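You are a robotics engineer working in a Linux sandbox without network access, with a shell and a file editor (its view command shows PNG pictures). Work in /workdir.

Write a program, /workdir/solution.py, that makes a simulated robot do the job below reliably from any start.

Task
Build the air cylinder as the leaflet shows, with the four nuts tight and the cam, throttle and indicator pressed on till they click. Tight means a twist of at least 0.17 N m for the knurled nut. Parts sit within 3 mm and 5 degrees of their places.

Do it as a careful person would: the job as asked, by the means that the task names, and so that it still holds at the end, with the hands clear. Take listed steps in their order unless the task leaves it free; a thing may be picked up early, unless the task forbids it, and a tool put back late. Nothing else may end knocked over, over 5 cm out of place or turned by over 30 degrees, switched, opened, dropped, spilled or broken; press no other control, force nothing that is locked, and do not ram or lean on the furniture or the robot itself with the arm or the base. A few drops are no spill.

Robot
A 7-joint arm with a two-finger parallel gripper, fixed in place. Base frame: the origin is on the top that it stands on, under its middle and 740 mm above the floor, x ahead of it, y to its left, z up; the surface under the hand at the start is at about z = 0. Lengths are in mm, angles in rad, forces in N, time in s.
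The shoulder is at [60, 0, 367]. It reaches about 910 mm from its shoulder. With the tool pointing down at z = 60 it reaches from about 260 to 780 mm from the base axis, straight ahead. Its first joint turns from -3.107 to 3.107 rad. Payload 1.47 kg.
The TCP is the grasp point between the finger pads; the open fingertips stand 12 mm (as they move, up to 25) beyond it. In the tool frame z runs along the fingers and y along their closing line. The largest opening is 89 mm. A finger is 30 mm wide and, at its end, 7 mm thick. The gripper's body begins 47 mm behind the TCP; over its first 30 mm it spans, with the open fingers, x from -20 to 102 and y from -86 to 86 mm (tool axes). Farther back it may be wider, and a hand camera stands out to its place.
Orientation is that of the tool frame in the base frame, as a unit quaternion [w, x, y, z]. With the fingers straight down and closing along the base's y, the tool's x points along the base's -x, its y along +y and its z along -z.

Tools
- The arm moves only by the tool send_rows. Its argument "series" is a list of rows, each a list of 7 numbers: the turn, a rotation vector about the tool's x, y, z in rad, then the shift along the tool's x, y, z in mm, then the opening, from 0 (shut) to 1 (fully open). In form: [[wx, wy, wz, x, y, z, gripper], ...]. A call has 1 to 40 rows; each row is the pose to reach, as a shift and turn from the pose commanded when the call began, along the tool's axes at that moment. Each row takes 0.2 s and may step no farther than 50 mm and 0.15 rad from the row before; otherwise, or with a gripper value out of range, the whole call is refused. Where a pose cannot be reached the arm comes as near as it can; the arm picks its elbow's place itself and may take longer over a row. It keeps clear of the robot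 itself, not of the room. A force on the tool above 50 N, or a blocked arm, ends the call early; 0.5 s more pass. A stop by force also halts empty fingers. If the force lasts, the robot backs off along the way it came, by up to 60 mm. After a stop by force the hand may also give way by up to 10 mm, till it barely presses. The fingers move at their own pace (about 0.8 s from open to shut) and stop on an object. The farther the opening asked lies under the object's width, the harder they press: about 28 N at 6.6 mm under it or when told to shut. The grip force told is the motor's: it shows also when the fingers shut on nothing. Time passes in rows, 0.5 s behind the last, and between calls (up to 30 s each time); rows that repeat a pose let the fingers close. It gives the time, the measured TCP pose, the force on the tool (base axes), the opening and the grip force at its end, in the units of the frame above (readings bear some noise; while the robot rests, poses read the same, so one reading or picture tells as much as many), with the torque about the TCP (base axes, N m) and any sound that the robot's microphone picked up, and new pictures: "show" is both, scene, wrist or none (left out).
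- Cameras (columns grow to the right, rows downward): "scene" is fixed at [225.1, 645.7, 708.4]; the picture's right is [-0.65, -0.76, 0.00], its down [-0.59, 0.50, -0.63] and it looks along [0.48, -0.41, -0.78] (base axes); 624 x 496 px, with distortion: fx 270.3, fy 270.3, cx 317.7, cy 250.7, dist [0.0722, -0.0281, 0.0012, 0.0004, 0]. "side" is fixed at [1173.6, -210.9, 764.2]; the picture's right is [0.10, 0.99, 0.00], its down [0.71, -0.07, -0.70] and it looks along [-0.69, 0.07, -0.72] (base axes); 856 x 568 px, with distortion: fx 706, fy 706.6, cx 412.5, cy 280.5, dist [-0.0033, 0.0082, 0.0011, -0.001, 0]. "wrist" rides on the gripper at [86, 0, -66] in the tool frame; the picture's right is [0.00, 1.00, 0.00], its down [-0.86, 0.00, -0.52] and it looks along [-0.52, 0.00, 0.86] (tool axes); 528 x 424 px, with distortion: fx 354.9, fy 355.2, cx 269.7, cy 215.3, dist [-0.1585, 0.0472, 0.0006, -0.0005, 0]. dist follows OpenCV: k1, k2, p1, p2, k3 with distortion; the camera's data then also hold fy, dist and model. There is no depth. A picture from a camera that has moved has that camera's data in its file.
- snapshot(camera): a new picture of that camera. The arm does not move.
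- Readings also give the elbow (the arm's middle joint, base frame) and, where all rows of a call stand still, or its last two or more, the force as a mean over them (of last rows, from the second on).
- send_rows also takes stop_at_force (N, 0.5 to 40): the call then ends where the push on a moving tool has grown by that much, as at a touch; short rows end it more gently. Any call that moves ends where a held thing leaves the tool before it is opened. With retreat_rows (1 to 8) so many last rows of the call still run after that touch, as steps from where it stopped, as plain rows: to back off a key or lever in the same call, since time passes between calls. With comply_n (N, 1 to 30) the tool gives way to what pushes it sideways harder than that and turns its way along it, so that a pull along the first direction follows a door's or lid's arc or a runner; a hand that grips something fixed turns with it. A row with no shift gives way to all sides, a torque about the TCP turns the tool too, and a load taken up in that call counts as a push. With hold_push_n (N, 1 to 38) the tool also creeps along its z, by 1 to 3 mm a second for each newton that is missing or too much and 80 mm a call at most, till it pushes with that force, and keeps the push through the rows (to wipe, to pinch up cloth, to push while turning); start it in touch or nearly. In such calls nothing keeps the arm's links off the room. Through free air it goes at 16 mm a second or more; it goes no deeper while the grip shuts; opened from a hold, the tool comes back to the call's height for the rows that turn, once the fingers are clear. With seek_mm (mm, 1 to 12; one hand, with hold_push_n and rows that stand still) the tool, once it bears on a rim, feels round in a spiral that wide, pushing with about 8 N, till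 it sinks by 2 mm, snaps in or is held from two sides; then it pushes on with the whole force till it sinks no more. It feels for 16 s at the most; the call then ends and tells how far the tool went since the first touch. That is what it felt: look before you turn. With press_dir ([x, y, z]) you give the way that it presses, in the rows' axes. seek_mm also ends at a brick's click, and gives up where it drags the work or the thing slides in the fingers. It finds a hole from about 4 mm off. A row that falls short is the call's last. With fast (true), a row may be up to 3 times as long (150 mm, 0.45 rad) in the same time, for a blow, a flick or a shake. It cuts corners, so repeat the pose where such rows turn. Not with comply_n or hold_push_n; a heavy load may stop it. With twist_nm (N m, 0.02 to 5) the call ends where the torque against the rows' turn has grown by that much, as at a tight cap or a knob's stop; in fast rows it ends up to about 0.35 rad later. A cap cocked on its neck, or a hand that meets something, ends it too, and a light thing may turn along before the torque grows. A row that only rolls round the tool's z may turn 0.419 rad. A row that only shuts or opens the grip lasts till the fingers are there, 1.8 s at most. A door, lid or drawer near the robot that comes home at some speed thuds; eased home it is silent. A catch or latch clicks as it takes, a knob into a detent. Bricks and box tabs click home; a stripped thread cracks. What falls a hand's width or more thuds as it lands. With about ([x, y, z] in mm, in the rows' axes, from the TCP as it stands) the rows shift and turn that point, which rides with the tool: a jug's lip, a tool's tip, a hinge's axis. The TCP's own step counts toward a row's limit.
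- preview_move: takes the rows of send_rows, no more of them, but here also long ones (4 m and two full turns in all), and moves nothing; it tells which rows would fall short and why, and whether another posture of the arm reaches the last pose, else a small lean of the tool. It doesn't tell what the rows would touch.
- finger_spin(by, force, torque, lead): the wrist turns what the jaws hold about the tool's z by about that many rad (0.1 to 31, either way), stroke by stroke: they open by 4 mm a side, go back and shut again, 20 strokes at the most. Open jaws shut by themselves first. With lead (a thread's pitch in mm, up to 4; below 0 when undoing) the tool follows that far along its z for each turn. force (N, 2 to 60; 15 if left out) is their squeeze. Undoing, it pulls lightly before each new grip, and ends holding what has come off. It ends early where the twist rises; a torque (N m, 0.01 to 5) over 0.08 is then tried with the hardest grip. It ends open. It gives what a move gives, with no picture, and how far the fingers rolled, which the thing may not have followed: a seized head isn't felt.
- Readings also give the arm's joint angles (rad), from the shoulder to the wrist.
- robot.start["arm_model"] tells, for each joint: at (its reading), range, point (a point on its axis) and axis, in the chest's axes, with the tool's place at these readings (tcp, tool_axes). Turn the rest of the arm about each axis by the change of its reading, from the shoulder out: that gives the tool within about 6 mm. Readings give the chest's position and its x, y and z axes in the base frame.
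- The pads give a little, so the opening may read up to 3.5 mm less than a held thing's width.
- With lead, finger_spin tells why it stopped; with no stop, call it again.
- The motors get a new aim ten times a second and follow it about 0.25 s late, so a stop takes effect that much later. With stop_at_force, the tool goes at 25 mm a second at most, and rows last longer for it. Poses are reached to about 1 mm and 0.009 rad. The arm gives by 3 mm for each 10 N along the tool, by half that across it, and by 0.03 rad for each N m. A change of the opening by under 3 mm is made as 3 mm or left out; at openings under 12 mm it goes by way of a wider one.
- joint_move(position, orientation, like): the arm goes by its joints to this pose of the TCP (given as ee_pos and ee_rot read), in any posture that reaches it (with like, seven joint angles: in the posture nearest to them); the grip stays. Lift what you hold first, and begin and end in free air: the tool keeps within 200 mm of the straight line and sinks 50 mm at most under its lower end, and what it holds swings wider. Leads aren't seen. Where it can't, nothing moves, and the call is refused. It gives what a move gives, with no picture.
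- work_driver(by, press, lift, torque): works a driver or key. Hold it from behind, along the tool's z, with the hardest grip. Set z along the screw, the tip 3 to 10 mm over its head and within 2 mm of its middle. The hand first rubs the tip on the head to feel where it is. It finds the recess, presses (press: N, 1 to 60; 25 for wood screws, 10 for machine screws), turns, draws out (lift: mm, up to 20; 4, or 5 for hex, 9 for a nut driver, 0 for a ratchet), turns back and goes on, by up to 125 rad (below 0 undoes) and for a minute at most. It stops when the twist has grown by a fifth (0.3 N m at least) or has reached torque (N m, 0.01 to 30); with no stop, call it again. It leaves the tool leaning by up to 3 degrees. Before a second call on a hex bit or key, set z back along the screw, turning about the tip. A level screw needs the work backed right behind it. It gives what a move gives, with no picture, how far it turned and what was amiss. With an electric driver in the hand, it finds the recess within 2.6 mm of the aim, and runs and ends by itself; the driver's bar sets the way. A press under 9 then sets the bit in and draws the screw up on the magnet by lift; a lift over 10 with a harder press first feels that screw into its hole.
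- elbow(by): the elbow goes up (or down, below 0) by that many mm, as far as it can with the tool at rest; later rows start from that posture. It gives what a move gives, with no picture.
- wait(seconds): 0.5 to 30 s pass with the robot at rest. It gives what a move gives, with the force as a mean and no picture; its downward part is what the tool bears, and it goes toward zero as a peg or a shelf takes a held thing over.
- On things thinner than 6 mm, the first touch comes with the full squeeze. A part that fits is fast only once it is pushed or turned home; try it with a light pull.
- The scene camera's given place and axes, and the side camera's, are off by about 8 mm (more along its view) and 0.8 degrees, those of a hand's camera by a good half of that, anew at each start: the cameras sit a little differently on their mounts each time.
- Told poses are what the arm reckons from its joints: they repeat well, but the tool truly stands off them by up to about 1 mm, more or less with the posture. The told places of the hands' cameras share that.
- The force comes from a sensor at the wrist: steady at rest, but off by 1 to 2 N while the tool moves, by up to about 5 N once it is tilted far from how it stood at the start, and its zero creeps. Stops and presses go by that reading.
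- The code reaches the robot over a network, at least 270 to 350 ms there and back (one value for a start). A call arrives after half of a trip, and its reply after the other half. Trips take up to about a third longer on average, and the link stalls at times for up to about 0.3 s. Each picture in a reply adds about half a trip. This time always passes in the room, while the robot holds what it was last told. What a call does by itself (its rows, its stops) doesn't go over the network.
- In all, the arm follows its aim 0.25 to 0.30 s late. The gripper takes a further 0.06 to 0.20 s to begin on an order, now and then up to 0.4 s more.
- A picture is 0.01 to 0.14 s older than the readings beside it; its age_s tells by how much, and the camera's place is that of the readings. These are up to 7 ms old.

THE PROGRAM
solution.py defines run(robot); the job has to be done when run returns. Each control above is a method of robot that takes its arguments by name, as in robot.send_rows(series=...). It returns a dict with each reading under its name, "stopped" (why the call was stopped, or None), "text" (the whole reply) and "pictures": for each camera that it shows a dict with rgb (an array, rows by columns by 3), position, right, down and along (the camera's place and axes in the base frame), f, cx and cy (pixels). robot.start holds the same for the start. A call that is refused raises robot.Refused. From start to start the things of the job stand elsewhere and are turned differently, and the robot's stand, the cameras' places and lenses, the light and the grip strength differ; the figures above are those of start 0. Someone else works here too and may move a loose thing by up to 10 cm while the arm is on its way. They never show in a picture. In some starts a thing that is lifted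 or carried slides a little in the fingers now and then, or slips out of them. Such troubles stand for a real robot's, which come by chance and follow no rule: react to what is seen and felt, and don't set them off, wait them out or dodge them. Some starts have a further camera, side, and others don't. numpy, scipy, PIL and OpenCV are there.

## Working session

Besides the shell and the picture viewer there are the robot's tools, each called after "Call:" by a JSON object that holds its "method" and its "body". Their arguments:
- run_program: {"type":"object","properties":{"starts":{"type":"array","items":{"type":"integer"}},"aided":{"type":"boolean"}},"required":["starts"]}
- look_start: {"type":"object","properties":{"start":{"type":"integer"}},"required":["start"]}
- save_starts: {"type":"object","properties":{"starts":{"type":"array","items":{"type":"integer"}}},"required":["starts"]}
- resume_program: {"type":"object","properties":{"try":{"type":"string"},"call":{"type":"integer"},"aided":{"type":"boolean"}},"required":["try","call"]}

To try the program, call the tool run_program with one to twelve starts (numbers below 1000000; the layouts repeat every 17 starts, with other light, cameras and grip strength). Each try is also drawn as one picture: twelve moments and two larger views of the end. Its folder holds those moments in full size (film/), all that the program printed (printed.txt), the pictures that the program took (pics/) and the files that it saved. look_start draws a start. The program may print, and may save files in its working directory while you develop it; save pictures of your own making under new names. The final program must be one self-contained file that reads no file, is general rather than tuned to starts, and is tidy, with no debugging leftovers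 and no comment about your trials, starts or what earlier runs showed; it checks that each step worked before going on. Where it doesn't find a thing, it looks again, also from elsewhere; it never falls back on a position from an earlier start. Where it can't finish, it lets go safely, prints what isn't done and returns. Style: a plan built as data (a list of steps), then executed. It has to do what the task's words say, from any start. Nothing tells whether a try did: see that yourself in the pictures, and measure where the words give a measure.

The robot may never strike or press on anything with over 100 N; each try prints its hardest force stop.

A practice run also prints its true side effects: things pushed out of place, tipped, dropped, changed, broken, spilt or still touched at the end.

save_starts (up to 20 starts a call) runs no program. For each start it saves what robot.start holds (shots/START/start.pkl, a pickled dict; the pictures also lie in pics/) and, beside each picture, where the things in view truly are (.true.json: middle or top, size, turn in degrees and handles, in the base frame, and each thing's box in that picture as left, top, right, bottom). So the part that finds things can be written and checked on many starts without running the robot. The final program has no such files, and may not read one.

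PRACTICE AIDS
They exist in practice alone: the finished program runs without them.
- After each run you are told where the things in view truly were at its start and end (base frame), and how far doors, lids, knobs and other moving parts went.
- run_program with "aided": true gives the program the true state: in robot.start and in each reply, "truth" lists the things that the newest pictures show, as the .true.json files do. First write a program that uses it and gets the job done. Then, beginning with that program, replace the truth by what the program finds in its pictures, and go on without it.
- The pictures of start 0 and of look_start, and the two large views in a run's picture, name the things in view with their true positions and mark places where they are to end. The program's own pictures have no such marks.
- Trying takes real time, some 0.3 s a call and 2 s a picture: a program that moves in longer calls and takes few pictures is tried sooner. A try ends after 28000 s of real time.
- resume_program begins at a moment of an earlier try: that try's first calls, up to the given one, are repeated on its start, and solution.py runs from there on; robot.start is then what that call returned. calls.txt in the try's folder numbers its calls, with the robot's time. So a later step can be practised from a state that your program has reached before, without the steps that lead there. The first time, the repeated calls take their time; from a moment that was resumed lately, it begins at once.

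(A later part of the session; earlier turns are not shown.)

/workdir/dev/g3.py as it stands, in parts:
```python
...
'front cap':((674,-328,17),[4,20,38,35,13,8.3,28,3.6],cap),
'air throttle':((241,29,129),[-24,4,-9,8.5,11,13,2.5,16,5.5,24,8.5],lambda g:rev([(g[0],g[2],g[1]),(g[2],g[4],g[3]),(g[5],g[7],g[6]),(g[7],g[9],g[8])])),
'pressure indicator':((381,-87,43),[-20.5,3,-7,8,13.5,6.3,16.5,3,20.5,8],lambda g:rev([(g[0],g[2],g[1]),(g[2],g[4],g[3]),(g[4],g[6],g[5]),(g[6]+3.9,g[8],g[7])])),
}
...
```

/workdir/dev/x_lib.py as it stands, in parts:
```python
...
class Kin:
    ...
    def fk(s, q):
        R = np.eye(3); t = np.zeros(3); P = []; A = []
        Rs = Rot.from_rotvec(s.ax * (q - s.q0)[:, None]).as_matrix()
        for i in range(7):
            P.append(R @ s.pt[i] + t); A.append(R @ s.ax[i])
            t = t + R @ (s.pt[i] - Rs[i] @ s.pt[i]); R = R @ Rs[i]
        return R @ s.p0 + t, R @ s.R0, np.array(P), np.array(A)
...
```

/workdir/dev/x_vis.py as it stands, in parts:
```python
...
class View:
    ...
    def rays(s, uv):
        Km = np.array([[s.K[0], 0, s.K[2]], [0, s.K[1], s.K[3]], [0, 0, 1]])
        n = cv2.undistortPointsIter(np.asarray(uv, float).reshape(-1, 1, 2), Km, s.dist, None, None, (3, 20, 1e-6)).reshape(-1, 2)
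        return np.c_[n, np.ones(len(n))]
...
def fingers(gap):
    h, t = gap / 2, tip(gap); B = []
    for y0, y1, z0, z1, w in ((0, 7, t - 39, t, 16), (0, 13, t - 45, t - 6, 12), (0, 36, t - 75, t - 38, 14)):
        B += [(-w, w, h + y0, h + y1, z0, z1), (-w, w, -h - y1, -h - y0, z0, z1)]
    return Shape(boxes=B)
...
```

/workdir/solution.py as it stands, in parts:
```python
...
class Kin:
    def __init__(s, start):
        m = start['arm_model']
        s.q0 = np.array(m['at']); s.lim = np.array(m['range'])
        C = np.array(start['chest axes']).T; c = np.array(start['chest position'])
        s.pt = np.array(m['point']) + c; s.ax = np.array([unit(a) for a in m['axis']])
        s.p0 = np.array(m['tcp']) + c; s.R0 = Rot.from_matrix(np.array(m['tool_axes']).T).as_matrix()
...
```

View /workdir/v/a.png

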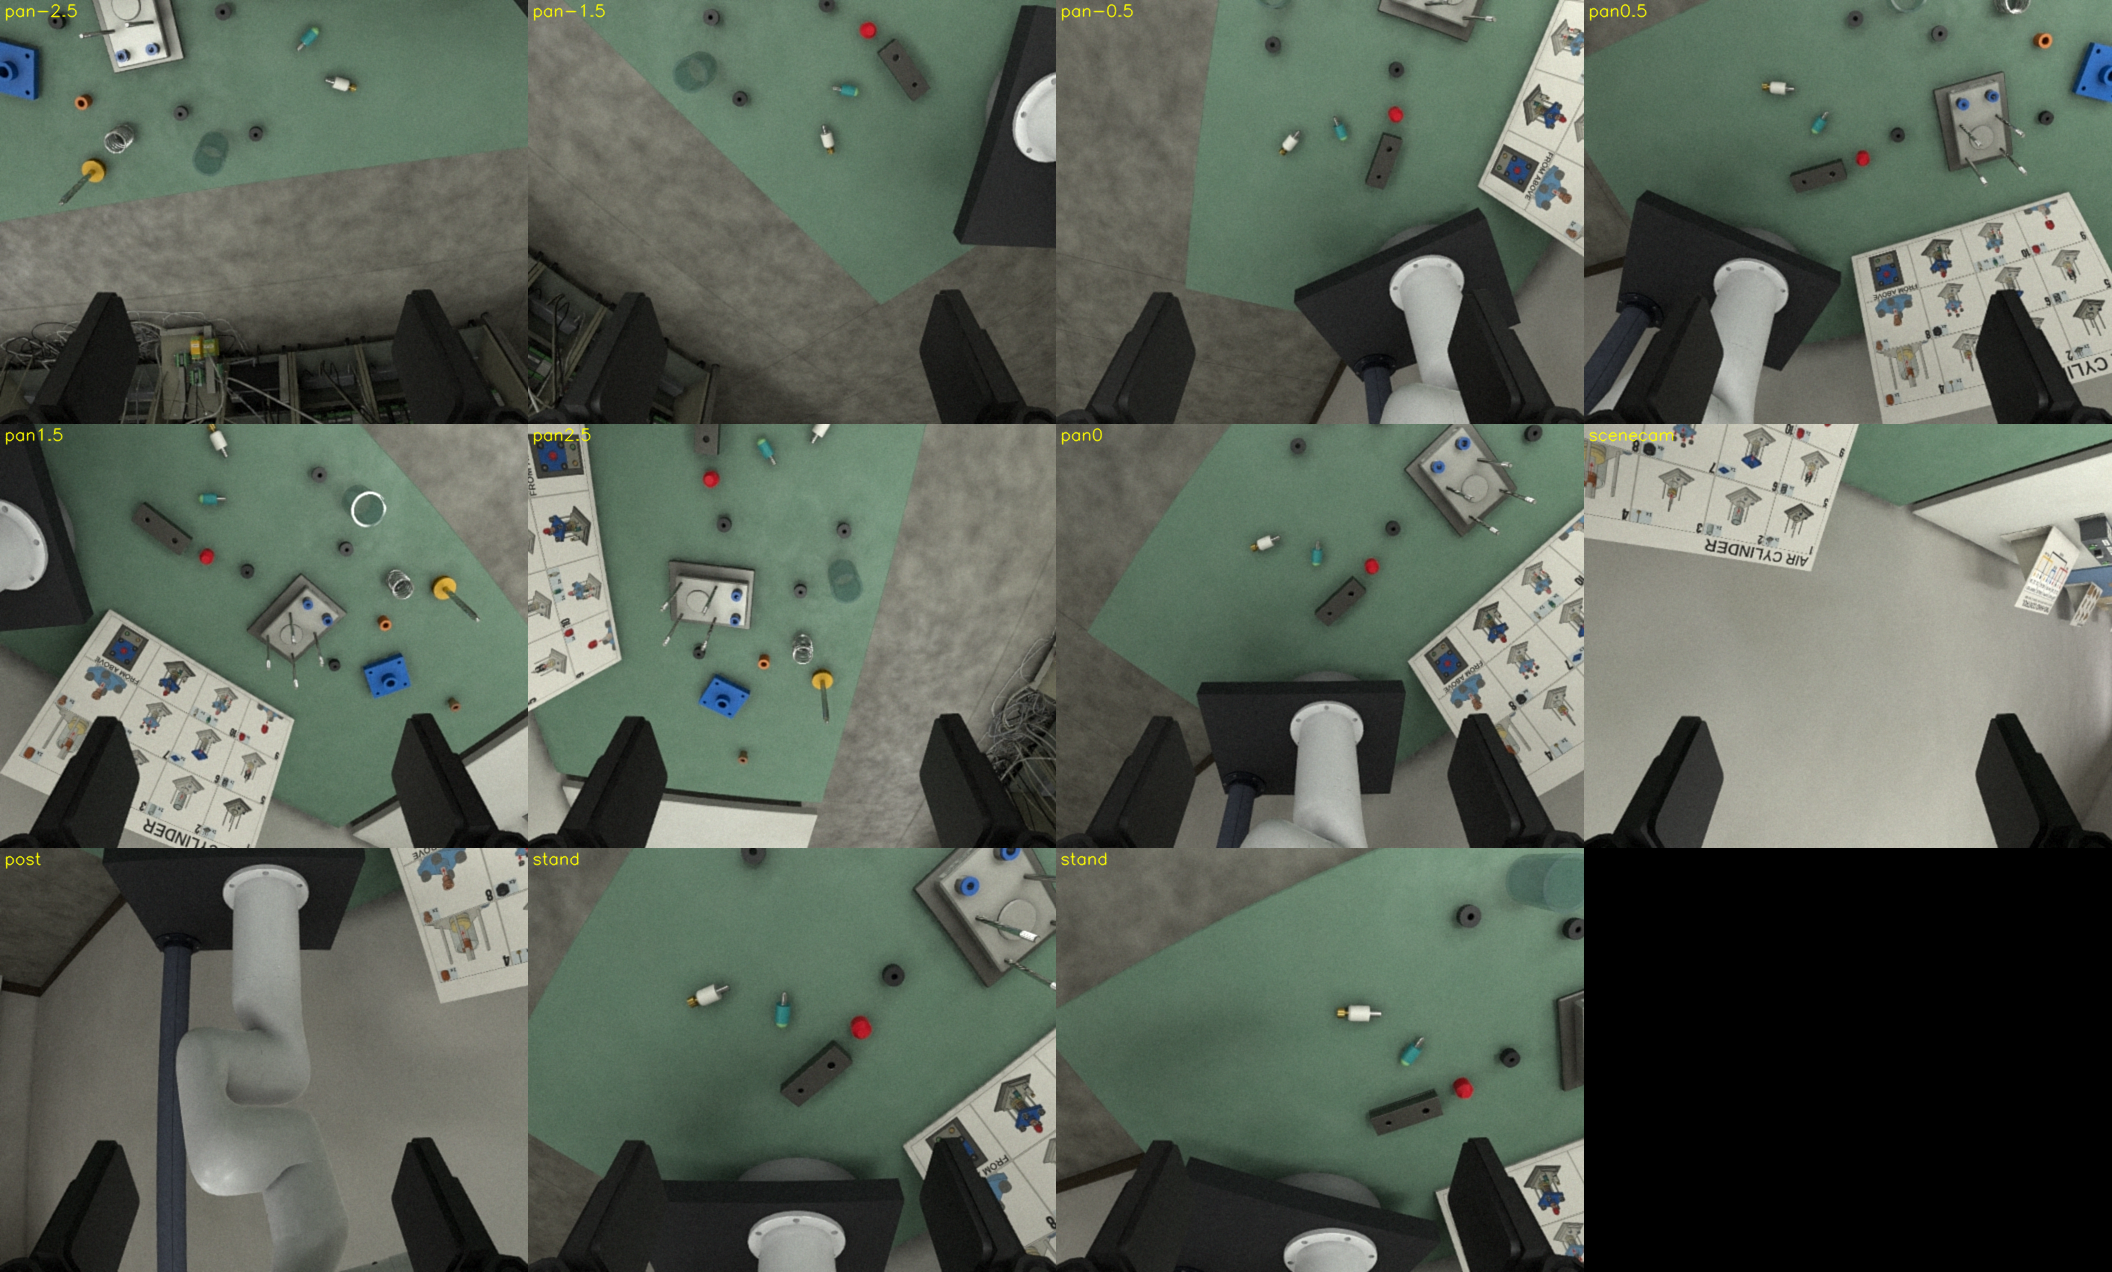

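```bash
cd /workdir; python3 - <<'E'
import sys; sys.path.insert(0,'dev')
from x_vis import *
np.set_printoptions(precision=3,suppress=True,linewidth=180)
L=pickle.load(open('runs/005_start2/log.pkl','rb'))
K=Kin(pickle.load(open('shots/2/start.pkl','rb')))
prev=None
for l in L:
    if l['tag']=='rel':
        if prev is not None: print((l['cp']-prev['cp']).round(1),((l['q']-prev['q'])*1000).round(),(l['p']-l['cp']).round(1),(K.fk(l['q'])[0]-l['cp']).round(1))
        prev=l
def bp(i,uv,z):
    v=View(L[i]['pic']); d=v.rays([uv])[0]@v.told[:3,:3].T; o=v.told[:3,3]; return (o+d*(z-o[2])/d[2]).round()
print('plate pan0',[bp(6,(x-1056,y-424),100) for x,y in((1198,697),(1405,695),(1397,793),(1221,792))])
print('plate pan.5',[bp(3,(x-1584,y),100) for x,y in((1637,203),(1840,285),(1790,370))])
print('post',bp(6,(1243-1056,786-424),100),bp(3,(1641-1584,312),100))
print('disc',[bp(9,(x-528,y-848),z) for x,y in((797,1157),) for z in (0,50)])
print('table',bp(6,(1087-1056,632-424),0),bp(5,(810-528,805-424),0),bp(4,(338,828-424),0))
print('leaflet',bp(4,(111,609-424),0),bp(4,(294,718-424),0),bp(4,(0,775-424),265))
E
```

```text
[0. 0. 0.] [0. 0. 0. 0. 0. 0. 0.] [0.  0.3 0.1] [0.2 0.  0.2]
[0. 0. 0.] [0. 0. 0. 0. 0. 0. 0.] [0.  0.3 0.1] [0.2 0.  0.2]
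[0.3 0.  0. ] [0. 0. 0. 0. 0. 0. 0.] [-0.2  0.3  0.1] [-0.1  0.   0.2]
[0.3 0.  0. ] [0. 0. 0. 0. 0. 0. 0.] [-0.5  0.3  0.1] [-0.4  0.   0.2]
[0.3 0.  0. ] [ 0.  2.  0. -5. -1.  4.  2.] [ 0.1 -0.2  0.9] [ 0.1 -0.2  1.1]
[-0.3  0.   0. ] [ 0.  0.  0.  2.  0.  0. -2.] [ 0.3 -0.1  0.8] [-0.3  0.1  0.3]
[-0.3  0.   0. ] [ 2. -3. -2.  3.  1.  0. -2.] [-0.5  0.1  0.8] [-0.9  0.4  0.3]
[0.  0.3 0. ] [-2.  0.  0.  0.  0.  0.  0.] [-0.4 -0.3  0.9] [-1.2 -0.7  0.3]
[0.  0.3 0. ] [ 2. -2.  2.  0.  2.  0.  2.] [-0.1  0.6  0.8] [-0.4  0.6  1. ]
[ 0.  -0.3  0. ] [0. 0. 0. 0. 0. 0. 0.] [-0.1  0.7  0.8] [-0.4  0.9  1. ]
[ 0.  -0.3  0. ] [ 0.  2. -2.  0. -2. -2. -2.] [-0.4  0.   0.9] [-0.5  0.2  0.4]
[ 0.  0. -5.] [  0.  10.   0.   5.  -5. -16.   5.] [-0.  -0.3  0.5] [ 0.3 -0.6  1.1]
[ 0.  0. -5.] [  1.  12.   2.   7.  -7. -16.   9.] [0.4 0.9 0. ] [0.4 0.2 0.3]
[  0.   0. -30.] [  6.  65.  -2.  35. -44. -90.  31.] [0.4 0.6 0.7] [0.  0.  0.6]
[0. 0. 0.] [ 0. -2.  0.  0.  0.  0.  0.] [0.3 0.5 1. ] [ 0.2 -0.2  1.3]
[  0.   0. -30.] [  8.  77.  -8.  28. -59. -93.  46.] [-0.   0.3  0.2] [0.  0.4 0.5]
[0. 0. 0.] [0. 0. 0. 0. 0. 0. 0.] [-0.   0.3  0.4] [0.  0.4 0.5]
[ 0.  0. 70.] [  11. -167.  -18.  -68.  115.  208.  -91.] [-0.6  0.2  1.3] [-1.   0.2  0.6]
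[0. 0. 0.] [ 0.  1.  2. -4. -1.  2.  2.] [-0.5  0.3  0.9] [0.2 0.6 1.6]
[40.  0.  0.] [  23.  140.   21. -139.  -89.   19.  101.] [0.2 0.5 1.3] [0.7 1.1 1.6]
[0. 0. 0.] [-2. -2.  0.  5.  1. -4. -2.] [-0.5  0.2  1.1] [-0.3  0.6  0.7]
[-40.   0.   0.] [ -12. -136.  -30.  136.   86.  -17.  -97.] [-0.4  0.6 -0.1] [-0.2  0.6  0.4]
[0. 0. 0.] [0. 0. 0. 0. 0. 0. 1.] [-0.1  0.6  0. ] [-0.2  0.6  0.4]
[ 0. 40.  0.] [-37. -59. 122.  44.  57.   2.  44.] [-0.9  0.1  0.2] [-1.1 -0.2  0. ]
[0. 0. 0.] [0. 0. 0. 0. 0. 0. 0.] [-0.9  0.   0.2] [-1.1 -0.2  0. ]
[  0. -40.   0.] [-37.  56. -50. -46. -47.   0. -52.] [-0.1  0.   0.3] [-0.1  0.2  0.6]
[0. 0. 0.] [0. 0. 0. 0. 0. 0. 0.] [-0.   0.1  0.4] [-0.1  0.2  0.6]
plate pan0 [array([123., 215., 100.]), array([ 128., -130.,  100.]), array([-142., -147.,  100.]), array([-141.,  224.,  100.])]
plate pan.5 [array([123., 212., 100.]), array([ 130., -133.,  100.]), array([-132., -151.,  100.])]
post [-117.  173.  100.] [-120.  165.  100.]
disc [array([106.,  -2.,   0.]), array([158.,  -2.,  50.])]
table [193. 457.   0.] [1047. -428.    0.] [ 556. -892.    0.]
leaflet [ 128. -164.    0.] [ 441. -443.    0.] [  24. -280.  265.]
```

```bash
cd /workdir/dev && cat > c1_geom.py <<'E'
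import math
from dataclasses import dataclass, field

import cv2
import numpy as np
from scipy.spatial.transform import Rotation

# ---------------------------------------------------------------- poses

UP = np.array([0.0, 0.0, 1.0])


def unit(v):
    v = np.asarray(v, float)
    return v / np.linalg.norm(v)


def wrap(angle):
    return (angle + math.pi) % math.tau - math.pi


def heading(v):
    return math.atan2(v[1], v[0])


def toward(angle):
    return np.array([math.cos(angle), math.sin(angle), 0.0])


def frame(at=(0, 0, 0), turn=(0, 0, 0)):
    """A 4 x 4 pose from a place and a rotation vector or matrix."""
    pose = np.eye(4)
    turn = np.array(turn, float)
    pose[:3, :3] = turn if turn.ndim == 2 else cv2.Rodrigues(turn)[0]
    pose[:3, 3] = at
    return pose


def twist(x):
    return frame(x[:3], x[3:6])


def planar(x, y, yaw=0.0, z=0.0):
    return frame((x, y, z), (0, 0, yaw))


def inverse(pose):
    back = pose[:3, :3].T
    return frame(-back @ pose[:3, 3], back)


def apply(pose, points):
    return np.asarray(points, float) @ pose[:3, :3].T + pose[:3, 3]


def rotvec(pose):
    return Rotation.from_matrix(pose[:3, :3]).as_rotvec()


def squared_up(columns):
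    return Rotation.from_matrix(np.column_stack(columns)).as_matrix()


def shifted(pose, by):
    return frame(by) @ pose


def blend(a, b, share):
    step = inverse(a) @ b
    return a @ frame(step[:3, 3] * share, rotvec(step) * share)


def hand_pose(at, yaw, pitch=0.0):
    """Fingers down, camera side towards yaw; a positive pitch raises the camera side."""
    x = toward(yaw) * math.cos(pitch) + UP * math.sin(pitch)
    z = toward(yaw) * math.sin(pitch) - UP * math.cos(pitch)
    return frame(at, np.column_stack([x, np.cross(z, x), z]))


def yaw_and_pitch(pose):
    yaw = heading(pose[:3, 1]) + math.pi / 2
    return wrap(yaw), math.atan2(pose[:3, 2] @ toward(yaw), -pose[2, 2])


E
cat > c2_shape.py <<'E'
# ---------------------------------------------------------------- shapes

class Shape:
    """The edges of a thing that show in pictures, and the solids that hide things."""

    def __init__(self, rings=(), walls=(), lines=(), cylinders=(), boxes=()):
        self.walls = np.reshape(walls, (-1, 5)).astype(float)          # x, y, z0, z1, r
        self.cylinders = np.reshape(cylinders, (-1, 5)).astype(float)  # x, y, z0, z1, r
        self.boxes = np.reshape(boxes, (-1, 3, 2)).astype(float)       # low and high of x, y, z
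        points, tangents = [np.zeros((0, 3))], [np.zeros((0, 3))]
        for x, y, z, r in rings:
            a = np.linspace(0, math.tau, int(10 + 2 * r), endpoint=False)
            points.append(np.c_[x + r * np.cos(a), y + r * np.sin(a), z + 0 * a])
            tangents.append(np.c_[-np.sin(a), np.cos(a), 0 * a])
        for a, b in np.array(lines, float):
            count = int(3 + min(np.linalg.norm(b - a) / 5, 25))
            points.append(np.linspace(a, b, count + 2)[1:-1])
            tangents.append(np.tile(unit(b - a), (count, 1)))
        levels = [(x, y, z, r, side) for x, y, z0, z1, r in self.walls for side in (-1, 1)
                  for z in np.linspace(z0, z1, int(5 + (z1 - z0) / 6))[1:-1]]
        self.levels = np.reshape(levels, (-1, 5))
        self.points = np.vstack(points)
        self.tangents = np.vstack(tangents + [np.tile(UP, (len(levels), 1))])

    def edges(self, eye):
        """Points on the edges, with the outlines of round walls as seen from eye."""
        x, y, z, r, side = self.levels.T
        dx, dy = eye[0] - x, eye[1] - y
        a = np.arctan2(dy, dx) + side * np.arccos(r / np.maximum(np.hypot(dx, dy), r))
        return np.vstack([self.points, np.c_[x + r * np.cos(a), y + r * np.sin(a), z]])

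    def hides(self, eye, points, grow):
        """Which points lie behind the solids, these grown by a margin."""
        ray = points - eye
        ray[np.abs(ray) < 1e-9] = 1e-9
        hidden = np.zeros(len(points), bool)
        for x, y, z0, z1, r in self.cylinders:
            off = eye[:2] - (x, y)
            a, b = (ray[:, :2] ** 2).sum(1), ray[:, :2] @ off
            root = np.sqrt(np.maximum(b * b - a * (off @ off - (r + grow) ** 2), 0))
            ends = (np.array([[z0 - grow], [z1 + grow]]) - eye[2]) / ray[:, 2]
            hidden |= (np.maximum(np.maximum((-b - root) / a, ends.min(0)), 0)
                       < np.minimum(np.minimum((root - b) / a, ends.max(0)), 1))
        for box in self.boxes:
            ends = ((box + (-grow, grow)).T - eye)[:, None] / ray
            hidden |= np.maximum(ends.min(0).max(1), 0) < np.minimum(ends.max(0).min(1), 1)
        return hidden

    def distance(self, points):
        """How far each point is from the solids (below 0 inside)."""
        gaps = [np.c_[np.hypot(points[:, 0] - x, points[:, 1] - y) - r,
                      np.maximum(z0 - points[:, 2], points[:, 2] - z1)]
                for x, y, z0, z1, r in self.cylinders]
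        gaps += [np.maximum(box[:, 0] - points, points - box[:, 1]) for box in self.boxes]
        return np.min([np.linalg.norm(np.maximum(g, 0), axis=1) + np.minimum(g.max(1), 0)
                       for g in gaps], axis=0)


def rectangle(x0, x1, y0, y1, z):
    corners = [(x0, y0, z), (x1, y0, z), (x1, y1, z), (x0, y1, z)]
    return list(zip(corners, corners[1:] + corners[:1]))


def turned(steps, rings=()):
    """A turned part from its steps (z0, z1, radius) and further rings (z, radius)."""
    rings = [(z, r) for z0, z1, r in steps for z in (z0, z1)] + list(rings)
    steps = [(0, 0, *step) for step in steps]
    return Shape(rings=[(0, 0, z, r) for z, r in rings], walls=steps, cylinders=steps)


# The base's frame: the cylinder's axis is z, the ports lie towards -y.
RODS = [(-28, 28), (28, 28), (28, -28), (-28, -28)]
THROTTLE_PORT, INDICATOR_PORT = (-22, -62), (22, -62)
PORTS = [THROTTLE_PORT, INDICATOR_PORT]
BLOCK_TOP, SPIGOT_TOP, PORT_TOP, ROD_TOP = 29, 33, 46, 126

BASE = Shape(
    rings=[(*port, PORT_TOP, 8) for port in PORTS] + [(*rod, ROD_TOP, 2.2) for rod in RODS]
    + [(*THROTTLE_PORT, PORT_TOP, 4.8), (*INDICATOR_PORT, PORT_TOP, 3.8), (0, 0, 32.6, 19.3)],
    walls=[(*rod, BLOCK_TOP, 113, 2.7) for rod in RODS] + [(*port, BLOCK_TOP, 41, 8.5) for port in PORTS],
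    lines=rectangle(-54.5, 54.5, -84.5, 54.5, 7.6) + rectangle(-38, 38, -78, 38, 27.8),
    cylinders=[(*rod, BLOCK_TOP, ROD_TOP, 2.8) for rod in RODS]
    + [(*port, BLOCK_TOP, PORT_TOP, 8) for port in PORTS] + [(0, 0, BLOCK_TOP, 32.6, 19.3)],
    boxes=[(-54.5, 54.5, -84.5, 54.5, 0, 7.6), (-38, 38, -78, 38, 7.6, 27.8)])

CAP = Shape(
    rings=[(0, 0, 35, 14), (0, 0, 35, 8.3), (0, 0, 19, 14)] + [(*rod, 19, 3.65) for rod in RODS],
    walls=[(0, 0, 19, 35, 14)],
    lines=rectangle(-38, 38, -38, 38, 5) + rectangle(-38, 38, -38, 38, 19),
    cylinders=[(0, 0, 19, 35, 14), (0, 0, 0, 5, 19.5)], boxes=[(-38, 38, -38, 38, 5, 19)])


@dataclass(frozen=True)
class Kind:
    shape: Shape
    height: float
    width: float = 0.0      # between the jaws
    tips: float = 0.0       # height of the fingertips above the part's foot


KINDS = {
    "base": Kind(BASE, ROD_TOP),
    "barrel": Kind(turned([(0, 70, 23.5)], [(70, 20)]), 70, 47, 48),
    "piston": Kind(turned([(0, 16, 19.5), (16, 118, 5), (118, 126.7, 3.4)]), 128, 10, 92),
    "sleeve": Kind(turned([(0, 20, 10)], [(20, 5.7)]), 20, 20, 7),
    "spring": Kind(turned([(1, 42, 17.6)], [(42, 15.6)]), 43, 36, 26),
    "cap": Kind(CAP, 35, 76, 8),
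    "nut": Kind(turned([(0, 5.2, 6.3), (5.2, 17, 10.9)], [(17, 3.5)]), 17, 22, 7),
    "bush": Kind(turned([(0, 14, 7.85), (14, 24, 11)], [(24, 5.5)]), 24, 22, 14),
    "cam": Kind(turned([(0, 14, 11)], [(23, 6)]), 23, 22, 3),
    "throttle": Kind(turned([(0, 13.5, 4), (13.5, 35.4, 8.55), (40.7, 48, 5.9)]), 48, 17),
    "indicator": Kind(turned([(0, 13.2, 2.9), (13.2, 33.4, 8), (33.4, 36.7, 6.5)], [(41, 2.3)]), 41, 16),
}

MAX_GAP = 88.9


def fingertips(gap):
    """How far the fingertips stand beyond the TCP; the jaws swing on 55 mm links."""
    return math.sqrt(55 ** 2 - (gap / 2 - 9) ** 2) - 29.8


def finger_boxes(gap):
    half, tip = gap / 2, fingertips(gap)
    layers = [(16, 7, 0, 40), (11, 13, 6, 45), (14, 19, 38, 55), (10, 44, 52, 80)]
    return [(-wide, wide, *sorted((side * half, side * (half + thick))), tip - top, tip - foot)
            for wide, thick, foot, top in layers for side in (-1, 1)]


# ---------------------------------------------------------------- pictures

TOLD_MOUNT = frame((86, 0, -66), squared_up([(0, 1, 0), (-0.8557, 0, -0.5175), (-0.5175, 0, 0.8557)]))


def told_tool(picture):
    axes = squared_up([picture["right"], picture["down"], picture["along"]])
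    return frame(picture["position"], axes) @ inverse(TOLD_MOUNT)


class View:
    """A picture of the wrist camera, with the pose of the tool that it was taken from."""

    def __init__(self, picture, tool, gap):
        self.rgb, self.tool, self.gap = picture["rgb"], tool, gap
        self.lens = np.array([[picture["f"], 0, picture["cx"]], [0, picture["fy"], picture["cy"]], [0, 0, 1]])
        self.dist = np.array(picture["dist"], float)
        self.image = cv2.GaussianBlur(self.rgb.astype(np.float32), (0, 0), 0.6)
        self.fingers = Shape(boxes=finger_boxes(gap))
        self.mount = TOLD_MOUNT

    @property
    def camera(self):
        return self.tool @ self.mount

    def pixels(self, points):
        """Where points in the camera's frame show."""
        x, y = (points[:, :2] / np.maximum(points[:, 2:], 1)).T
        k1, k2, p1, p2, k3 = self.dist
        r = np.minimum(x * x + y * y, 2)
        gain = 1 + r * (k1 + r * (k2 + r * k3))
        return np.c_[x * gain + 2 * p1 * x * y + p2 * (r + 2 * x * x),
                     y * gain + 2 * p2 * x * y + p1 * (r + 2 * y * y)] @ self.lens[:2, :2] + self.lens[:2, 2]

    def project(self, points):
        return self.pixels(apply(inverse(self.camera), points))

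    def sees(self, points):
        """Which points are in the picture and not behind a finger."""
        local = apply(inverse(self.camera), points)
        u, v = self.pixels(local).T
        rows, columns = self.rgb.shape[:2]
        return ((local[:, 2] > 20) & (u > 3) & (u < columns - 4) & (v > 3) & (v < rows - 4)
                & ~self.fingers.hides(self.mount[:3, 3], apply(self.mount, local), 0.7))

    def onto(self, pixels, z):
        """Where the rays through these pixels meet the level z."""
        flat = cv2.undistortPoints(np.reshape(pixels, (-1, 1, 2)).astype(float), self.lens, self.dist)[:, 0]
        rays, eye = np.c_[flat, np.ones(len(flat))] @ self.camera[:3, :3].T, self.camera[:3, 3]
        return eye + rays * ((z - eye[2]) / np.minimum(rays[:, 2], -0.05))[:, None]

    def outline(self, shape, pose):
        """The pixels of a shape's edge points."""
        local = inverse(self.camera) @ pose
        return self.pixels(apply(local, shape.edges(inverse(local)[:3, 3])))

    def find_edges(self, shape, pose, reach, others=()):
        """Look across each edge of a shape for the nearest strong change of colour."""
        eye = self.camera[:3, 3]
        own_eye = apply(inverse(pose), eye)
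        own = shape.edges(own_eye)
        points = apply(pose, own)
        seen = self.sees(points) & ~shape.hides(own_eye, own, -0.3)
        for other, place in others:
            seen &= ~other.hides(apply(inverse(place), eye), apply(inverse(place), points), 0.3)
        at = self.project(points)
        along = self.project(apply(pose, own + 0.1 * shape.tangents)) - at
        along /= np.linalg.norm(along, axis=1, keepdims=True) + 1e-9
        across = along[:, ::-1] * (1, -1)
        steps = np.arange(-reach - 1, reach + 1.01, 0.25)
        grid = at[:, None] + across[:, None] * steps[:, None]
        profile = np.mean([cv2.remap(self.image, (grid + k * along[:, None]).astype(np.float32), None,
                                     cv2.INTER_CUBIC, borderMode=cv2.BORDER_REPLICATE) for k in (-1, 0, 1)], 0)
        slope = np.linalg.norm(profile[:, 4:] - profile[:, :-4], axis=2)
        before, here, after, steps = slope[:, :-2], slope[:, 1:-1], slope[:, 2:], steps[3:-3]
        merit = here * ((here >= before) & (here > after)) * np.exp(-(steps / reach) ** 2)
        best = np.arange(len(at)), merit.argmax(1)
        bend = np.minimum(before[best] - 2 * here[best] + after[best], -1e-6)
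        offset = steps[best[1]] + np.clip(0.125 * (before[best] - after[best]) / bend, -0.25, 0.25)
        weight = seen * (merit[best] > 0) * np.clip((here[best] - 2.5) / 8, 0, 1)
        return at + across * offset[:, None], across, weight, seen


@dataclass
class Fit:
    x: np.ndarray
    match: float            # share of the visible edge points that lie on an edge of the picture
    count: int              # visible edge points


def fit(sightings, guess, spread, reaches=(6, 4, 2.5, 1.5), others=()):
    """Adjust x till the shapes of sightings(x), each (view, shape, pose), lie on the pictures' edges."""
    x = guess = np.array(guess, float)
    stiffness = np.diag(0.25 / np.square(spread))
    nudges = np.diag(np.minimum(spread, 1) * 1e-3)
    for reach in reaches:
        found = [view.find_edges(shape, pose, reach, others) for view, shape, pose in sightings(x)]
        target, across, weight, seen = (np.concatenate(column) for column in zip(*found))

        def misses(at):
            drawn = np.vstack([view.outline(shape, pose) for view, shape, pose in sightings(at)])
            return ((drawn - target) * across).sum(1)

        miss = misses(x)
        slopes = np.column_stack([(misses(x + nudge) - miss) / nudge.sum() for nudge in nudges])
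        step = np.zeros(len(x))
        for scale in np.maximum(0.6 * reach * 0.8 ** np.arange(10), 0.4):
            trust = weight / (1 + ((miss + slopes @ step) / scale) ** 2) ** 2
            step = -np.linalg.solve(slopes.T @ (slopes * trust[:, None]) + stiffness,
                                    slopes.T @ (trust * miss) + stiffness @ (x - guess))
        x = x + step
    close = np.abs(miss + slopes @ step) < 0.7
    return Fit(x, float((weight * close).sum() / max(seen.sum(), 1)), int(seen.sum()))


E
cat > c4_arm.py <<'E'
# ---------------------------------------------------------------- the arm

class Trouble(Exception):
    """A step did not go as it should."""


class Kinematics:
    def __init__(self, start):
        model, chest = start["arm_model"], np.array(start["chest position"])
        self.zero, self.limits = np.array(model["at"]), np.array(model["range"])
        self.points = np.array(model["point"]) + chest
        self.axes = np.array([unit(axis) for axis in model["axis"]])
        self.tool = frame(model["tcp"] + chest, squared_up(model["tool_axes"]))
        self.shoulder = self.points[1]

    def forward(self, joints):
        """The tool's pose, and a point and the axis of each joint."""
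        moved, points, axes = np.eye(4), [], []
        for point, axis, angle in zip(self.points, self.axes, joints - self.zero):
            points.append(apply(moved, point))
            axes.append(moved[:3, :3] @ axis)
            turn = cv2.Rodrigues(axis * angle)[0]
            moved = moved @ frame(point - turn @ point, turn)
        return moved @ self.tool, np.array(points), np.array(axes)

    def azimuth(self, pose):
        return heading(pose[:3, 3] - self.shoulder)

    def solve(self, pose, joints=None):
        """Joint angles for a pose, with the elbow up, or None if it is out of reach."""
        if joints is None:
            swing = heading(pose[:3, 3] - 247 * pose[:3, 2] - self.shoulder)
            joints = np.array([swing, 0.3, 0, 1.7, 0, 1.2, wrap(swing - yaw_and_pitch(pose)[0])])
        ease = np.array([1, 1, 0.3, 1, 1, 1, 1])
        for _ in range(40):
            joints = np.clip(joints, self.limits[:, 0] + 0.06, self.limits[:, 1] - 0.06)
            tool, points, axes = self.forward(joints)
            turn = cv2.Rodrigues(pose[:3, :3] @ tool[:3, :3].T)[0][:, 0]
            miss = np.r_[pose[:3, 3] - tool[:3, 3], 300 * turn]
            if np.abs(miss).max() < 0.2:
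                return joints
            slopes = np.c_[np.cross(axes, tool[:3, 3] - points), 300 * axes].T * ease
            step = ease * (slopes.T @ np.linalg.solve(slopes @ slopes.T + 60 * np.eye(6), miss))
            joints = joints + step * min(1, 0.5 / np.abs(step).max())
        return None


class Arm:
    """Moves to poses in the base frame, and keeps the latest readings."""

    def __init__(self, robot):
        self.robot = robot
        self.kinematics = Kinematics(robot.start)
        self.mount = TOLD_MOUNT
        self.camera_offsets = []
        self.opening = MAX_GAP
        self.read(robot.start)
        self.aim = self.pose

    def read(self, reply):
        w, x, y, z = reply["ee_rot"]
        self.reply = reply
        self.pose = frame(reply["ee_pos"], Rotation.from_quat([x, y, z, w]).as_matrix())
        self.joints = np.array(reply["joint angles"])
        self.force = np.array(reply.get("mean force", reply["force"]))
        self.gap = reply["finger_gap"]
        self.stopped = reply["stopped"]

    def follow(self, poses, opening=None, **options):
        """Pass through poses, one a row. True if nothing stopped the arm."""
        if opening is not None:
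            self.opening = opening
        for first in range(0, len(poses), 40):
            steps = [inverse(self.aim) @ pose for pose in poses[first:first + 40]]
            rows = [[*rotvec(step).tolist(), *step[:3, 3].tolist(), min(self.opening / MAX_GAP, 1.0)]
                    for step in steps]
            self.read(self.robot.send_rows(series=rows, **options))
            aim = self.aim @ steps[-1]
            strayed = np.linalg.norm(aim[:3, 3] - self.pose[:3, 3]) > 8
            if self.stopped or strayed or "hold_push_n" in options:
                self.aim = self.pose
                return not self.stopped and not strayed
            free = np.linalg.norm(self.force) < 2.5
            self.aim = blend(aim, self.pose, 0.3) if free else aim
        return True

    def go(self, pose, step=30.0, rest=0, **options):
        """Go straight to a pose."""
        way = inverse(self.aim) @ pose
        count = math.ceil(max(np.linalg.norm(way[:3, 3]) / step, np.linalg.norm(rotvec(way)) / 0.12, 1))
        return self.follow([blend(self.aim, pose, k / count) for k in range(1, count + 1)] + [pose] * rest, **options)

    def jaws(self, opening):
        self.follow([self.aim] * 2, opening)

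    def look(self):
        picture = self.robot.snapshot(camera="wrist")["pictures"]["wrist"]
        tool = told_tool(picture)
        self.camera_offsets.append(self.pose[:3, 3] - tool[:3, 3])
        view = View(picture, shifted(tool, np.median(self.camera_offsets, axis=0)), self.gap)
        view.mount = self.mount
        return view


E
cat > h_rec.py <<'E'
# ---- development harness
import pickle as _pk, time as _tm, traceback as _tb
class Rec:
    def __init__(s, robot):
        s._r = robot; s.Refused = robot.Refused; s.start = robot.start; s.log = [('start', {}, robot.start)]; s.t0 = _tm.time(); s.n = 0; s.t = 0
    def __getattr__(s, name):
        def call(**kw):
            try: o = getattr(s._r, name)(**kw)
            except s.Refused as e:
                s.log.append((name, kw, 'REFUSED ' + str(e))); raise
            s.n += 1; s.t = o.get('t', s.t); s.log.append((name, kw, o)); return o
        return call
    def save(s):
        for _, _, o in s.log:
            if isinstance(o, dict):
                for p in o.get('pictures', {}).values():
                    if not isinstance(p['rgb'], bytes): p['png'] = cv2.imencode('.png', p['rgb'])[1].tobytes(); p['rgb'] = b''
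        _pk.dump(s.log, open('rec.pkl', 'wb'))
np.set_printoptions(precision=2, suppress=True, linewidth=200)
E
cat > e4.py <<'E'
def truth(robot):
    T={}
    for t in robot.start['truth']: T.setdefault(t['name'].split()[-1],[]).append(t)
    return T
def viewing(target,yaw,pitch,dist):
    H=hand_pose((0,0,0),yaw,pitch); return shifted(H,np.array(target,float)-apply(H@TOLD_MOUNT,(0,0,dist)))
def travel(a,goal,z=290,**kw):
    K=a.kinematics
    def par(P):
        d=P[:3,3]-K.shoulder; y,p=yaw_and_pitch(P); az=heading(d); return np.array([np.hypot(*d[:2]),az,wrap(y-az),p])
    if a.aim[2,3]<z-1: assert a.go(shifted(a.aim,UP*(z-a.aim[2,3])))
    A,B=par(a.aim),par(goal); z0=a.aim[2,3]; z1=max(z,goal[2,3])
    n=math.ceil(max(abs(B[0]-A[0])/22,abs(B[1]-A[1])*max(A[0],B[0])/22,(abs(B[1]-A[1])+abs(B[2]-A[2])+abs(B[3]-A[3]))/.13,abs(z1-z0)/22,1))
    P=[]
    for k in range(1,n+1):
        r,az,psi,p=A+(B-A)*k/n; at=K.shoulder+r*toward(az); at[2]=z0+(z1-z0)*k/n; P.append(hand_pose(at,az+psi,p))
    assert a.follow(P,**kw),a.stopped
    assert a.go(goal),a.stopped
def home(a,P):
    q=a.kinematics.solve(P); x,y,z,w=Rotation.from_matrix(P[:3,:3]).as_quat()
    a.read(a.robot.joint_move(position=P[:3,3].tolist(),orientation=[w,x,y,z],like=q.tolist())); a.aim=a.pose
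def calibrate(a,B):
    az=a.kinematics.azimuth(B); V=[]
    for psi,pitch in((0,.4),(-2.1,0),(-.7,-.25),(.7,-.25),(2.1,0)):
        travel(a,viewing(apply(B,(0,-15,65)),az+psi,pitch,225),z=200); V.append(a.look())
    per=[]
    for v in V:
        best=None
        for dx in(-4,0,4):
            for dy in(-4,0,4):
                f=fit(lambda x:[(v,BASE,B@twist(x))],[dx,dy,0,0,0,0],[5,5,4,.01,.01,.02],(8,5,3,2))
                if best is None or f.match>best.match: best=f
        per.append(inverse(v.camera)@B@twist(best.x)); print('view',best.match,best.x)
    from scipy.optimize import least_squares
    pts=np.array([(0,0,30),(30,30,120),(-30,-30,120),(30,-60,40),(-50,50,0)])
    r=least_squares(lambda x:np.concatenate([(apply(v.tool@TOLD_MOUNT@twist(x[:6])@C,pts)-apply(B@planar(*x[6:]),pts)).ravel() for v,C in zip(V,per)]),np.zeros(9))
    def S(x):
        for v in V: v.mount=TOLD_MOUNT@twist(x[:6])
        return [(v,BASE,B@planar(*x[6:])) for v in V]
    f=fit(S,np.r_[r.x,0],[5,5,5,.02,.02,.02,5,5,.05,.1],(3,2,1.5))
    print('calib',r.x,np.sqrt((r.fun**2).mean()),f)
    a.mount=TOLD_MOUNT@twist(f.x[:6]); return B@planar(*f.x[6:9])
def say(a,tag):
    R=a.robot
    print(f'[{R.n} t={R.t} rt={_tm.time()-R.t0:.0f}]',tag,'p',a.pose[:3,3],'aim',a.aim[:3,3],'F',a.force,'M',a.reply['moment'],'gap',a.gap,a.reply['grasp_force'],a.stopped or '',[l for l in a.reply['text'].split('\n') if l.split(':')[0] not in ('t','ee_pos','ee_rot','force','mean force','moment','finger_gap','grasp_force','joint angles','elbow','chest position','chest axes',"joints allow a turn about the tool's z of")])
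def pick(a,name,P,yaw):
    k=KINDS[name]; op=min(k.width+18,MAX_GAP)
    G=lambda P:hand_pose(P[:3,3]+UP*(k.tips+fingertips(k.width)),yaw)
    travel(a,shifted(G(P),UP*max(45,k.height-k.tips+15)),opening=MAX_GAP)
    v=a.look(); f=fit(lambda x:[(v,k.shape,P@planar(*x))],[0,0,0],[3,3,.05]); P=P@planar(*f.x); print(name,'seen',f)
    if name=='cap': yaw+=f.x[2]
    a.jaws(op); a.go(G(P),step=8,stop_at_force=6,rest=1); say(a,'down')
    v=a.look(); f=fit(lambda x:[(v,k.shape,P@planar(*x))],[0,0,0],[3,3,.05],(3,2,1.5)); print(name,'low',f); P=P@planar(*f.x)
    H=inverse(v.tool)@P; print('inhand',H[:3,3])
    a.jaws(0); say(a,'shut'); 
    H=frame((H[0,3],0,H[2,3]),hand_pose((0,0,0),0)[:3,:3].T)
    def inhand():
        v=a.look(); c=(0,0,k.tips+6)
        f=fit(lambda x:[(v,k.shape,v.tool@H@frame(c)@twist(x)@inverse(frame(c)))],np.zeros(6),[2,.5,2,.01,.05,.01],(3,2,1.5)); print(f'  [{a.robot.n}] held',f.x*[1,1,1,57,57,57],f.match,f.count); return v
    inhand(); a.go(shifted(a.aim,UP*25),step=8); say(a,'lifted'); inhand()
    return H,inhand
def run(robot):
    robot=Rec(robot)
    try: go(robot)
    except Exception: _tb.print_exc()
    robot.save()
def go(robot):
    a=Arm(robot); T=truth(robot); K=a.kinematics
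    a.go(shifted(a.aim,UP*(400-a.aim[2,3]))); home(a,hand_pose((430,0,400),0))
    t=T['base'][0]; B=planar(*t['centre'][:2],math.radians(t['yaw']))@planar(0,15)
    B=calibrate(a,B); by=heading(B[:3,0]); baz=K.azimuth(B)
    iy=min((by+k*math.pi/2 for k in range(4)),key=lambda y:abs(wrap(y-baz)))
    built=[]
    for name,entry,seat,xy in(('barrel',33,29,(0,0)),('piston',99,33,(0,0)),('sleeve',161,94,(0,0)),('spring',161,75,(0,0)),('cap',126-5,94,(0,0)),('nut',126,113,RODS[0])):
        t=T[name][0]; P=planar(*t['centre'][:2],math.radians(t['yaw'])); az=K.azimuth(P); yaw=az
        if name=='cap': yaw=min((heading(P[:3,0])+k*math.pi/2 for k in range(4)),key=lambda y:abs(wrap(y-az)))
        if name=='sleeve': yaw=az+1.0
        H,inhand=pick(a,name,P,yaw)
        at=lambda z:frame(apply(B,(*xy,z)),(0,0,iy))@inverse(H)
        travel(a,at(170 if name!='barrel' else 135),z=290); v=inhand()
        oth=built+[(KINDS[name].shape,v.tool@H)]
        f=fit(lambda x:[(v,BASE,B@planar(*x))],[0,0,0],[2,2,.02],(4,2,1.5),oth); print('base',f)
        a.go(at(entry+5),step=10,stop_at_force=5); say(a,'above'); v=inhand()
        oth=built+[(KINDS[name].shape,v.tool@H)]
        f=fit(lambda x:[(v,BASE,B@planar(*x))],[0,0,0],[2,2,.02],(4,2,1.5),oth); print('base',f)
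        if f.count>60 and f.match>.4: B=B@planar(*f.x)
        for attempt in range(4):
            a.go(at(entry+2),rest=1)
            ok=a.go(at(seat-(2 if name not in('sleeve','spring') else 0)),step=3,stop_at_force=5); say(a,f'in {(a.pose@H)[2,3]:.1f} off {apply(inverse(B),(a.pose@H)[:3,3])}')
            if (a.pose@H)[2,3]<seat+1.5 or name=='nut': break
            v=inhand()
            a.follow([a.aim]*5,hold_push_n=8,seek_mm=3); say(a,f'seek {apply(inverse(B),(a.pose@H)[:3,3])}')
            a.go(shifted(a.aim,UP*(seat-(a.pose@H)[2,3]-(2 if name not in('sleeve','spring') else 0))),step=3,stop_at_force=5); say(a,f'in2 {apply(inverse(B),(a.pose@H)[:3,3])}')
            if (a.pose@H)[2,3]<seat+1.5: break
        inhand()
        if name=='nut':
            for k in range(5):
                a.read(robot.finger_spin(by=18,force=15,torque=.25,lead=1.0)); a.aim=a.pose; say(a,'spin'); a.opening=a.gap; a.look()
            break
        a.jaws(min(KINDS[name].width+12,MAX_GAP)); say(a,'open'); a.go(shifted(a.aim,UP*40),step=10,stop_at_force=5); a.look()
        built.append((KINDS[name].shape,B@planar(*xy,0,dict(sleeve=49,spring=49).get(name,seat))))
    a.go(shifted(a.aim,UP*60)); a.look()
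E
cat c1_geom.py c2_shape.py c4_arm.py h_rec.py e4.py > ../solution.py
```

```text
(no output)
```

Call:
{"method": "run_program", "body": {"starts": [3], "aided": true}}

```text
start 3: the program ran to its end; ended at 195 s after 105 calls; force stops 0; side effects: none; picture: runs/006_start3/film.png
truly, at the start (base frame, mm): cylinder base middle [321.0, -223.0, 63.0], turned 158.0 degrees; cylinder barrel middle [486.0, -72.0, 35.0], turned 53.0 degrees; piston middle [553.0, -436.0, 64.0], turned -69.0 degrees; stop sleeve middle [602.0, -398.0, 10.0], turned 4.0 degrees; return spring middle [456.0, -273.0, 22.0], turned 143.0 degrees; front cap middle [674.0, -328.0, 18.0], turned 17.0 degrees; guide bush middle [508.0, -251.0, 12.0], turned -154.0 degrees; knurled nut middle [626.0, -198.0, 9.0], turned 26.0 degrees; knurled nut middle [298.0, -72.0, 9.0], turned -40.0 degrees; knurled nut middle [532.0, -123.0, 9.0], turned -6.0 degrees; knurled nut middle [431.0, -12.0, 9.0], turned 65.0 degrees; trip cam middle [148.0, -138.0, 12.0], turned -153.0 degrees; air throttle middle [241.0, 29.0, 9.0], turned 129.0 degrees; pressure indicator middle [381.0, -87.0, 8.0], turned 43.0 degrees; leaflet middle [144.0, -395.0, 133.0], turned 134.0 degrees; fitting holder middle [187.0, -95.0, 9.0], turned 135.0 degrees
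truly, at the end (base frame, mm): cylinder base middle [321.0, -223.0, 63.0], turned 158.0 degrees; cylinder barrel middle [315.0, -237.0, 65.0], turned 39.0 degrees; piston middle [314.0, -238.0, 99.0], turned -50.0 degrees; stop sleeve middle [314.0, -238.0, 61.0], turned -39.0 degrees; return spring middle [455.0, -273.0, 22.0], turned 138.0 degrees; front cap middle [674.0, -328.0, 18.0], turned 17.0 degrees; guide bush middle [508.0, -251.0, 12.0], turned -154.0 degrees; knurled nut middle [626.0, -198.0, 9.0], turned 26.0 degrees; knurled nut middle [298.0, -72.0, 9.0], turned -40.0 degrees; knurled nut middle [532.0, -123.0, 9.0], turned -6.0 degrees; knurled nut middle [431.0, -12.0, 9.0], turned 65.0 degrees; trip cam middle [148.0, -138.0, 12.0], turned -153.0 degrees; air throttle middle [241.0, 29.0, 9.0], turned 129.0 degrees; pressure indicator middle [381.0, -87.0, 8.0], turned 43.0 degrees; leaflet middle [144.0, -395.0, 133.0], turned 134.0 degrees; fitting holder middle [187.0, -95.0, 9.0], turned 135.0 degrees
=79)
inhand [ 0.44  0.68 31.5 ]
[78 t=153.9 rt=163] shut p [ 601.1 -396.3   31.7] aim [ 601.45 -396.46   31.92] F [ 0.7   0.89 -0.41] M [-0.12, 0.1, 0.01] gap 20.0 28.0  []
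  [79] held [-1.05  0.17 -0.84  0.01  0.82 -0.  ] 0.666973771720097 58
[80 t=156.1 rt=166] lifted p [ 601.2 -396.5   56.7] aim [ 601.38 -396.48   56.85] F [ 0.9  0.8 -0.2] M [-0.13, 0.13, 0.01] gap 20.0 28.2  []
  [81] held [-1.22  0.17 -0.99 -0.02  0.53  0.  ] 0.7641860041125067 58
  [85] held [-1.06  0.17 -0.87 -0.12  0.99  0.  ] 0.723981002281452 58
base Fit(x=array([-0.42,  0.33,  0.  ]), match=0.7599611607993522, count=410)
[86 t=165.9 rt=181] above p [ 314.7 -235.5  197.2] aim [ 314.19 -235.96  197.41] F [ 0.4  0.8 -0.1] M [-0.11, 0.06, 0.01] gap 20.0 28.0  []
  [87] held [-1.08  0.18 -0.89 -0.14  1.04  0.  ] 0.7221853321996229 58
base Fit(x=array([-0.15,  0.49,  0.  ]), match=0.7103514425291769, count=407)
[89 t=173.2 rt=194] in 93.9 off [-0.46  0.04 93.9 ] p [ 314.3 -236.8  125.4] aim [ 314.04 -236.71  125.47] F [ 0.4  0.3 -0.3] M [-0.09, 0.08, 0.0] gap 20.0 27.3  []
  [90] held [-1.09  0.14 -0.82 -0.08  0.62  0.  ] 0.6350799025150767 57
[91 t=175.3 rt=198] open p [ 314.4 -236.7  125.5] aim [ 314.15 -236.7   125.48] F [ 0.54  0.58 -0.23] M [-0.1, 0.08, 0.01] gap 32.0 0.1  []
spring seen Fit(x=array([ 0.86, -0.43, -0.  ]), match=0.6101886418860728, count=127)
[99 t=189.6 rt=212] down p [ 455.5 -273.3   50.7] aim [ 455.55 -272.49   50.53] F [ 1.   0.7 -0.3] M [-0.11, 0.16, 0.0] gap 54.1 0.0  []
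spring low Fit(x=array([0.06, 0.21, 0.  ]), match=0.5829744714451587, count=127)
inhand [-0.33 -0.62 50.89]
[101 t=191.8 rt=214] shut p [ 455.1 -272.5   50.7] aim [ 455.42 -272.49   50.58] F [ 0.9   0.75 -0.12] M [-0.11, 0.15, 0.0] gap 35.5 27.6  []
  [102] held [ 0.63  0.25  0.28 -0.61  0.02  0.  ] 0.5750997792119565 115
[103 t=193.9 rt=218] lifted p [ 455.4 -272.2   75. ] aim [ 455.41 -272.4    75.41] F [ 0.8  0.2 -0.6] M [-0.03, 0.11, 0.0] gap 19.2 3.5  []
  [104] held [-0.43 -0.09 -0.46 -0.1  -1.22 -0.  ] 0.32365192066539417 55
Traceback (most recent call last):
  File "solution.py", line 515, in run
    try: go(robot)
         ~~^^^^^^^
  File "solution.py", line 531, in go
    travel(a,at(170 if name!='barrel' else 135),z=290); v=inhand()
    ~~~~~~^^^^^^^^^^^^^^^^^^^^^^^^^^^^^^^^^^^^^^^^^^^^
  File "solution.py", line 462, in travel
    if a.aim[2,3]<z-1: assert a.go(shifted(a.aim,UP*(z-a.aim[2,3])))
                              ~~~~^^^^^^^^^^^^^^^^^^^^^^^^^^^^^^^^^^
AssertionError
```

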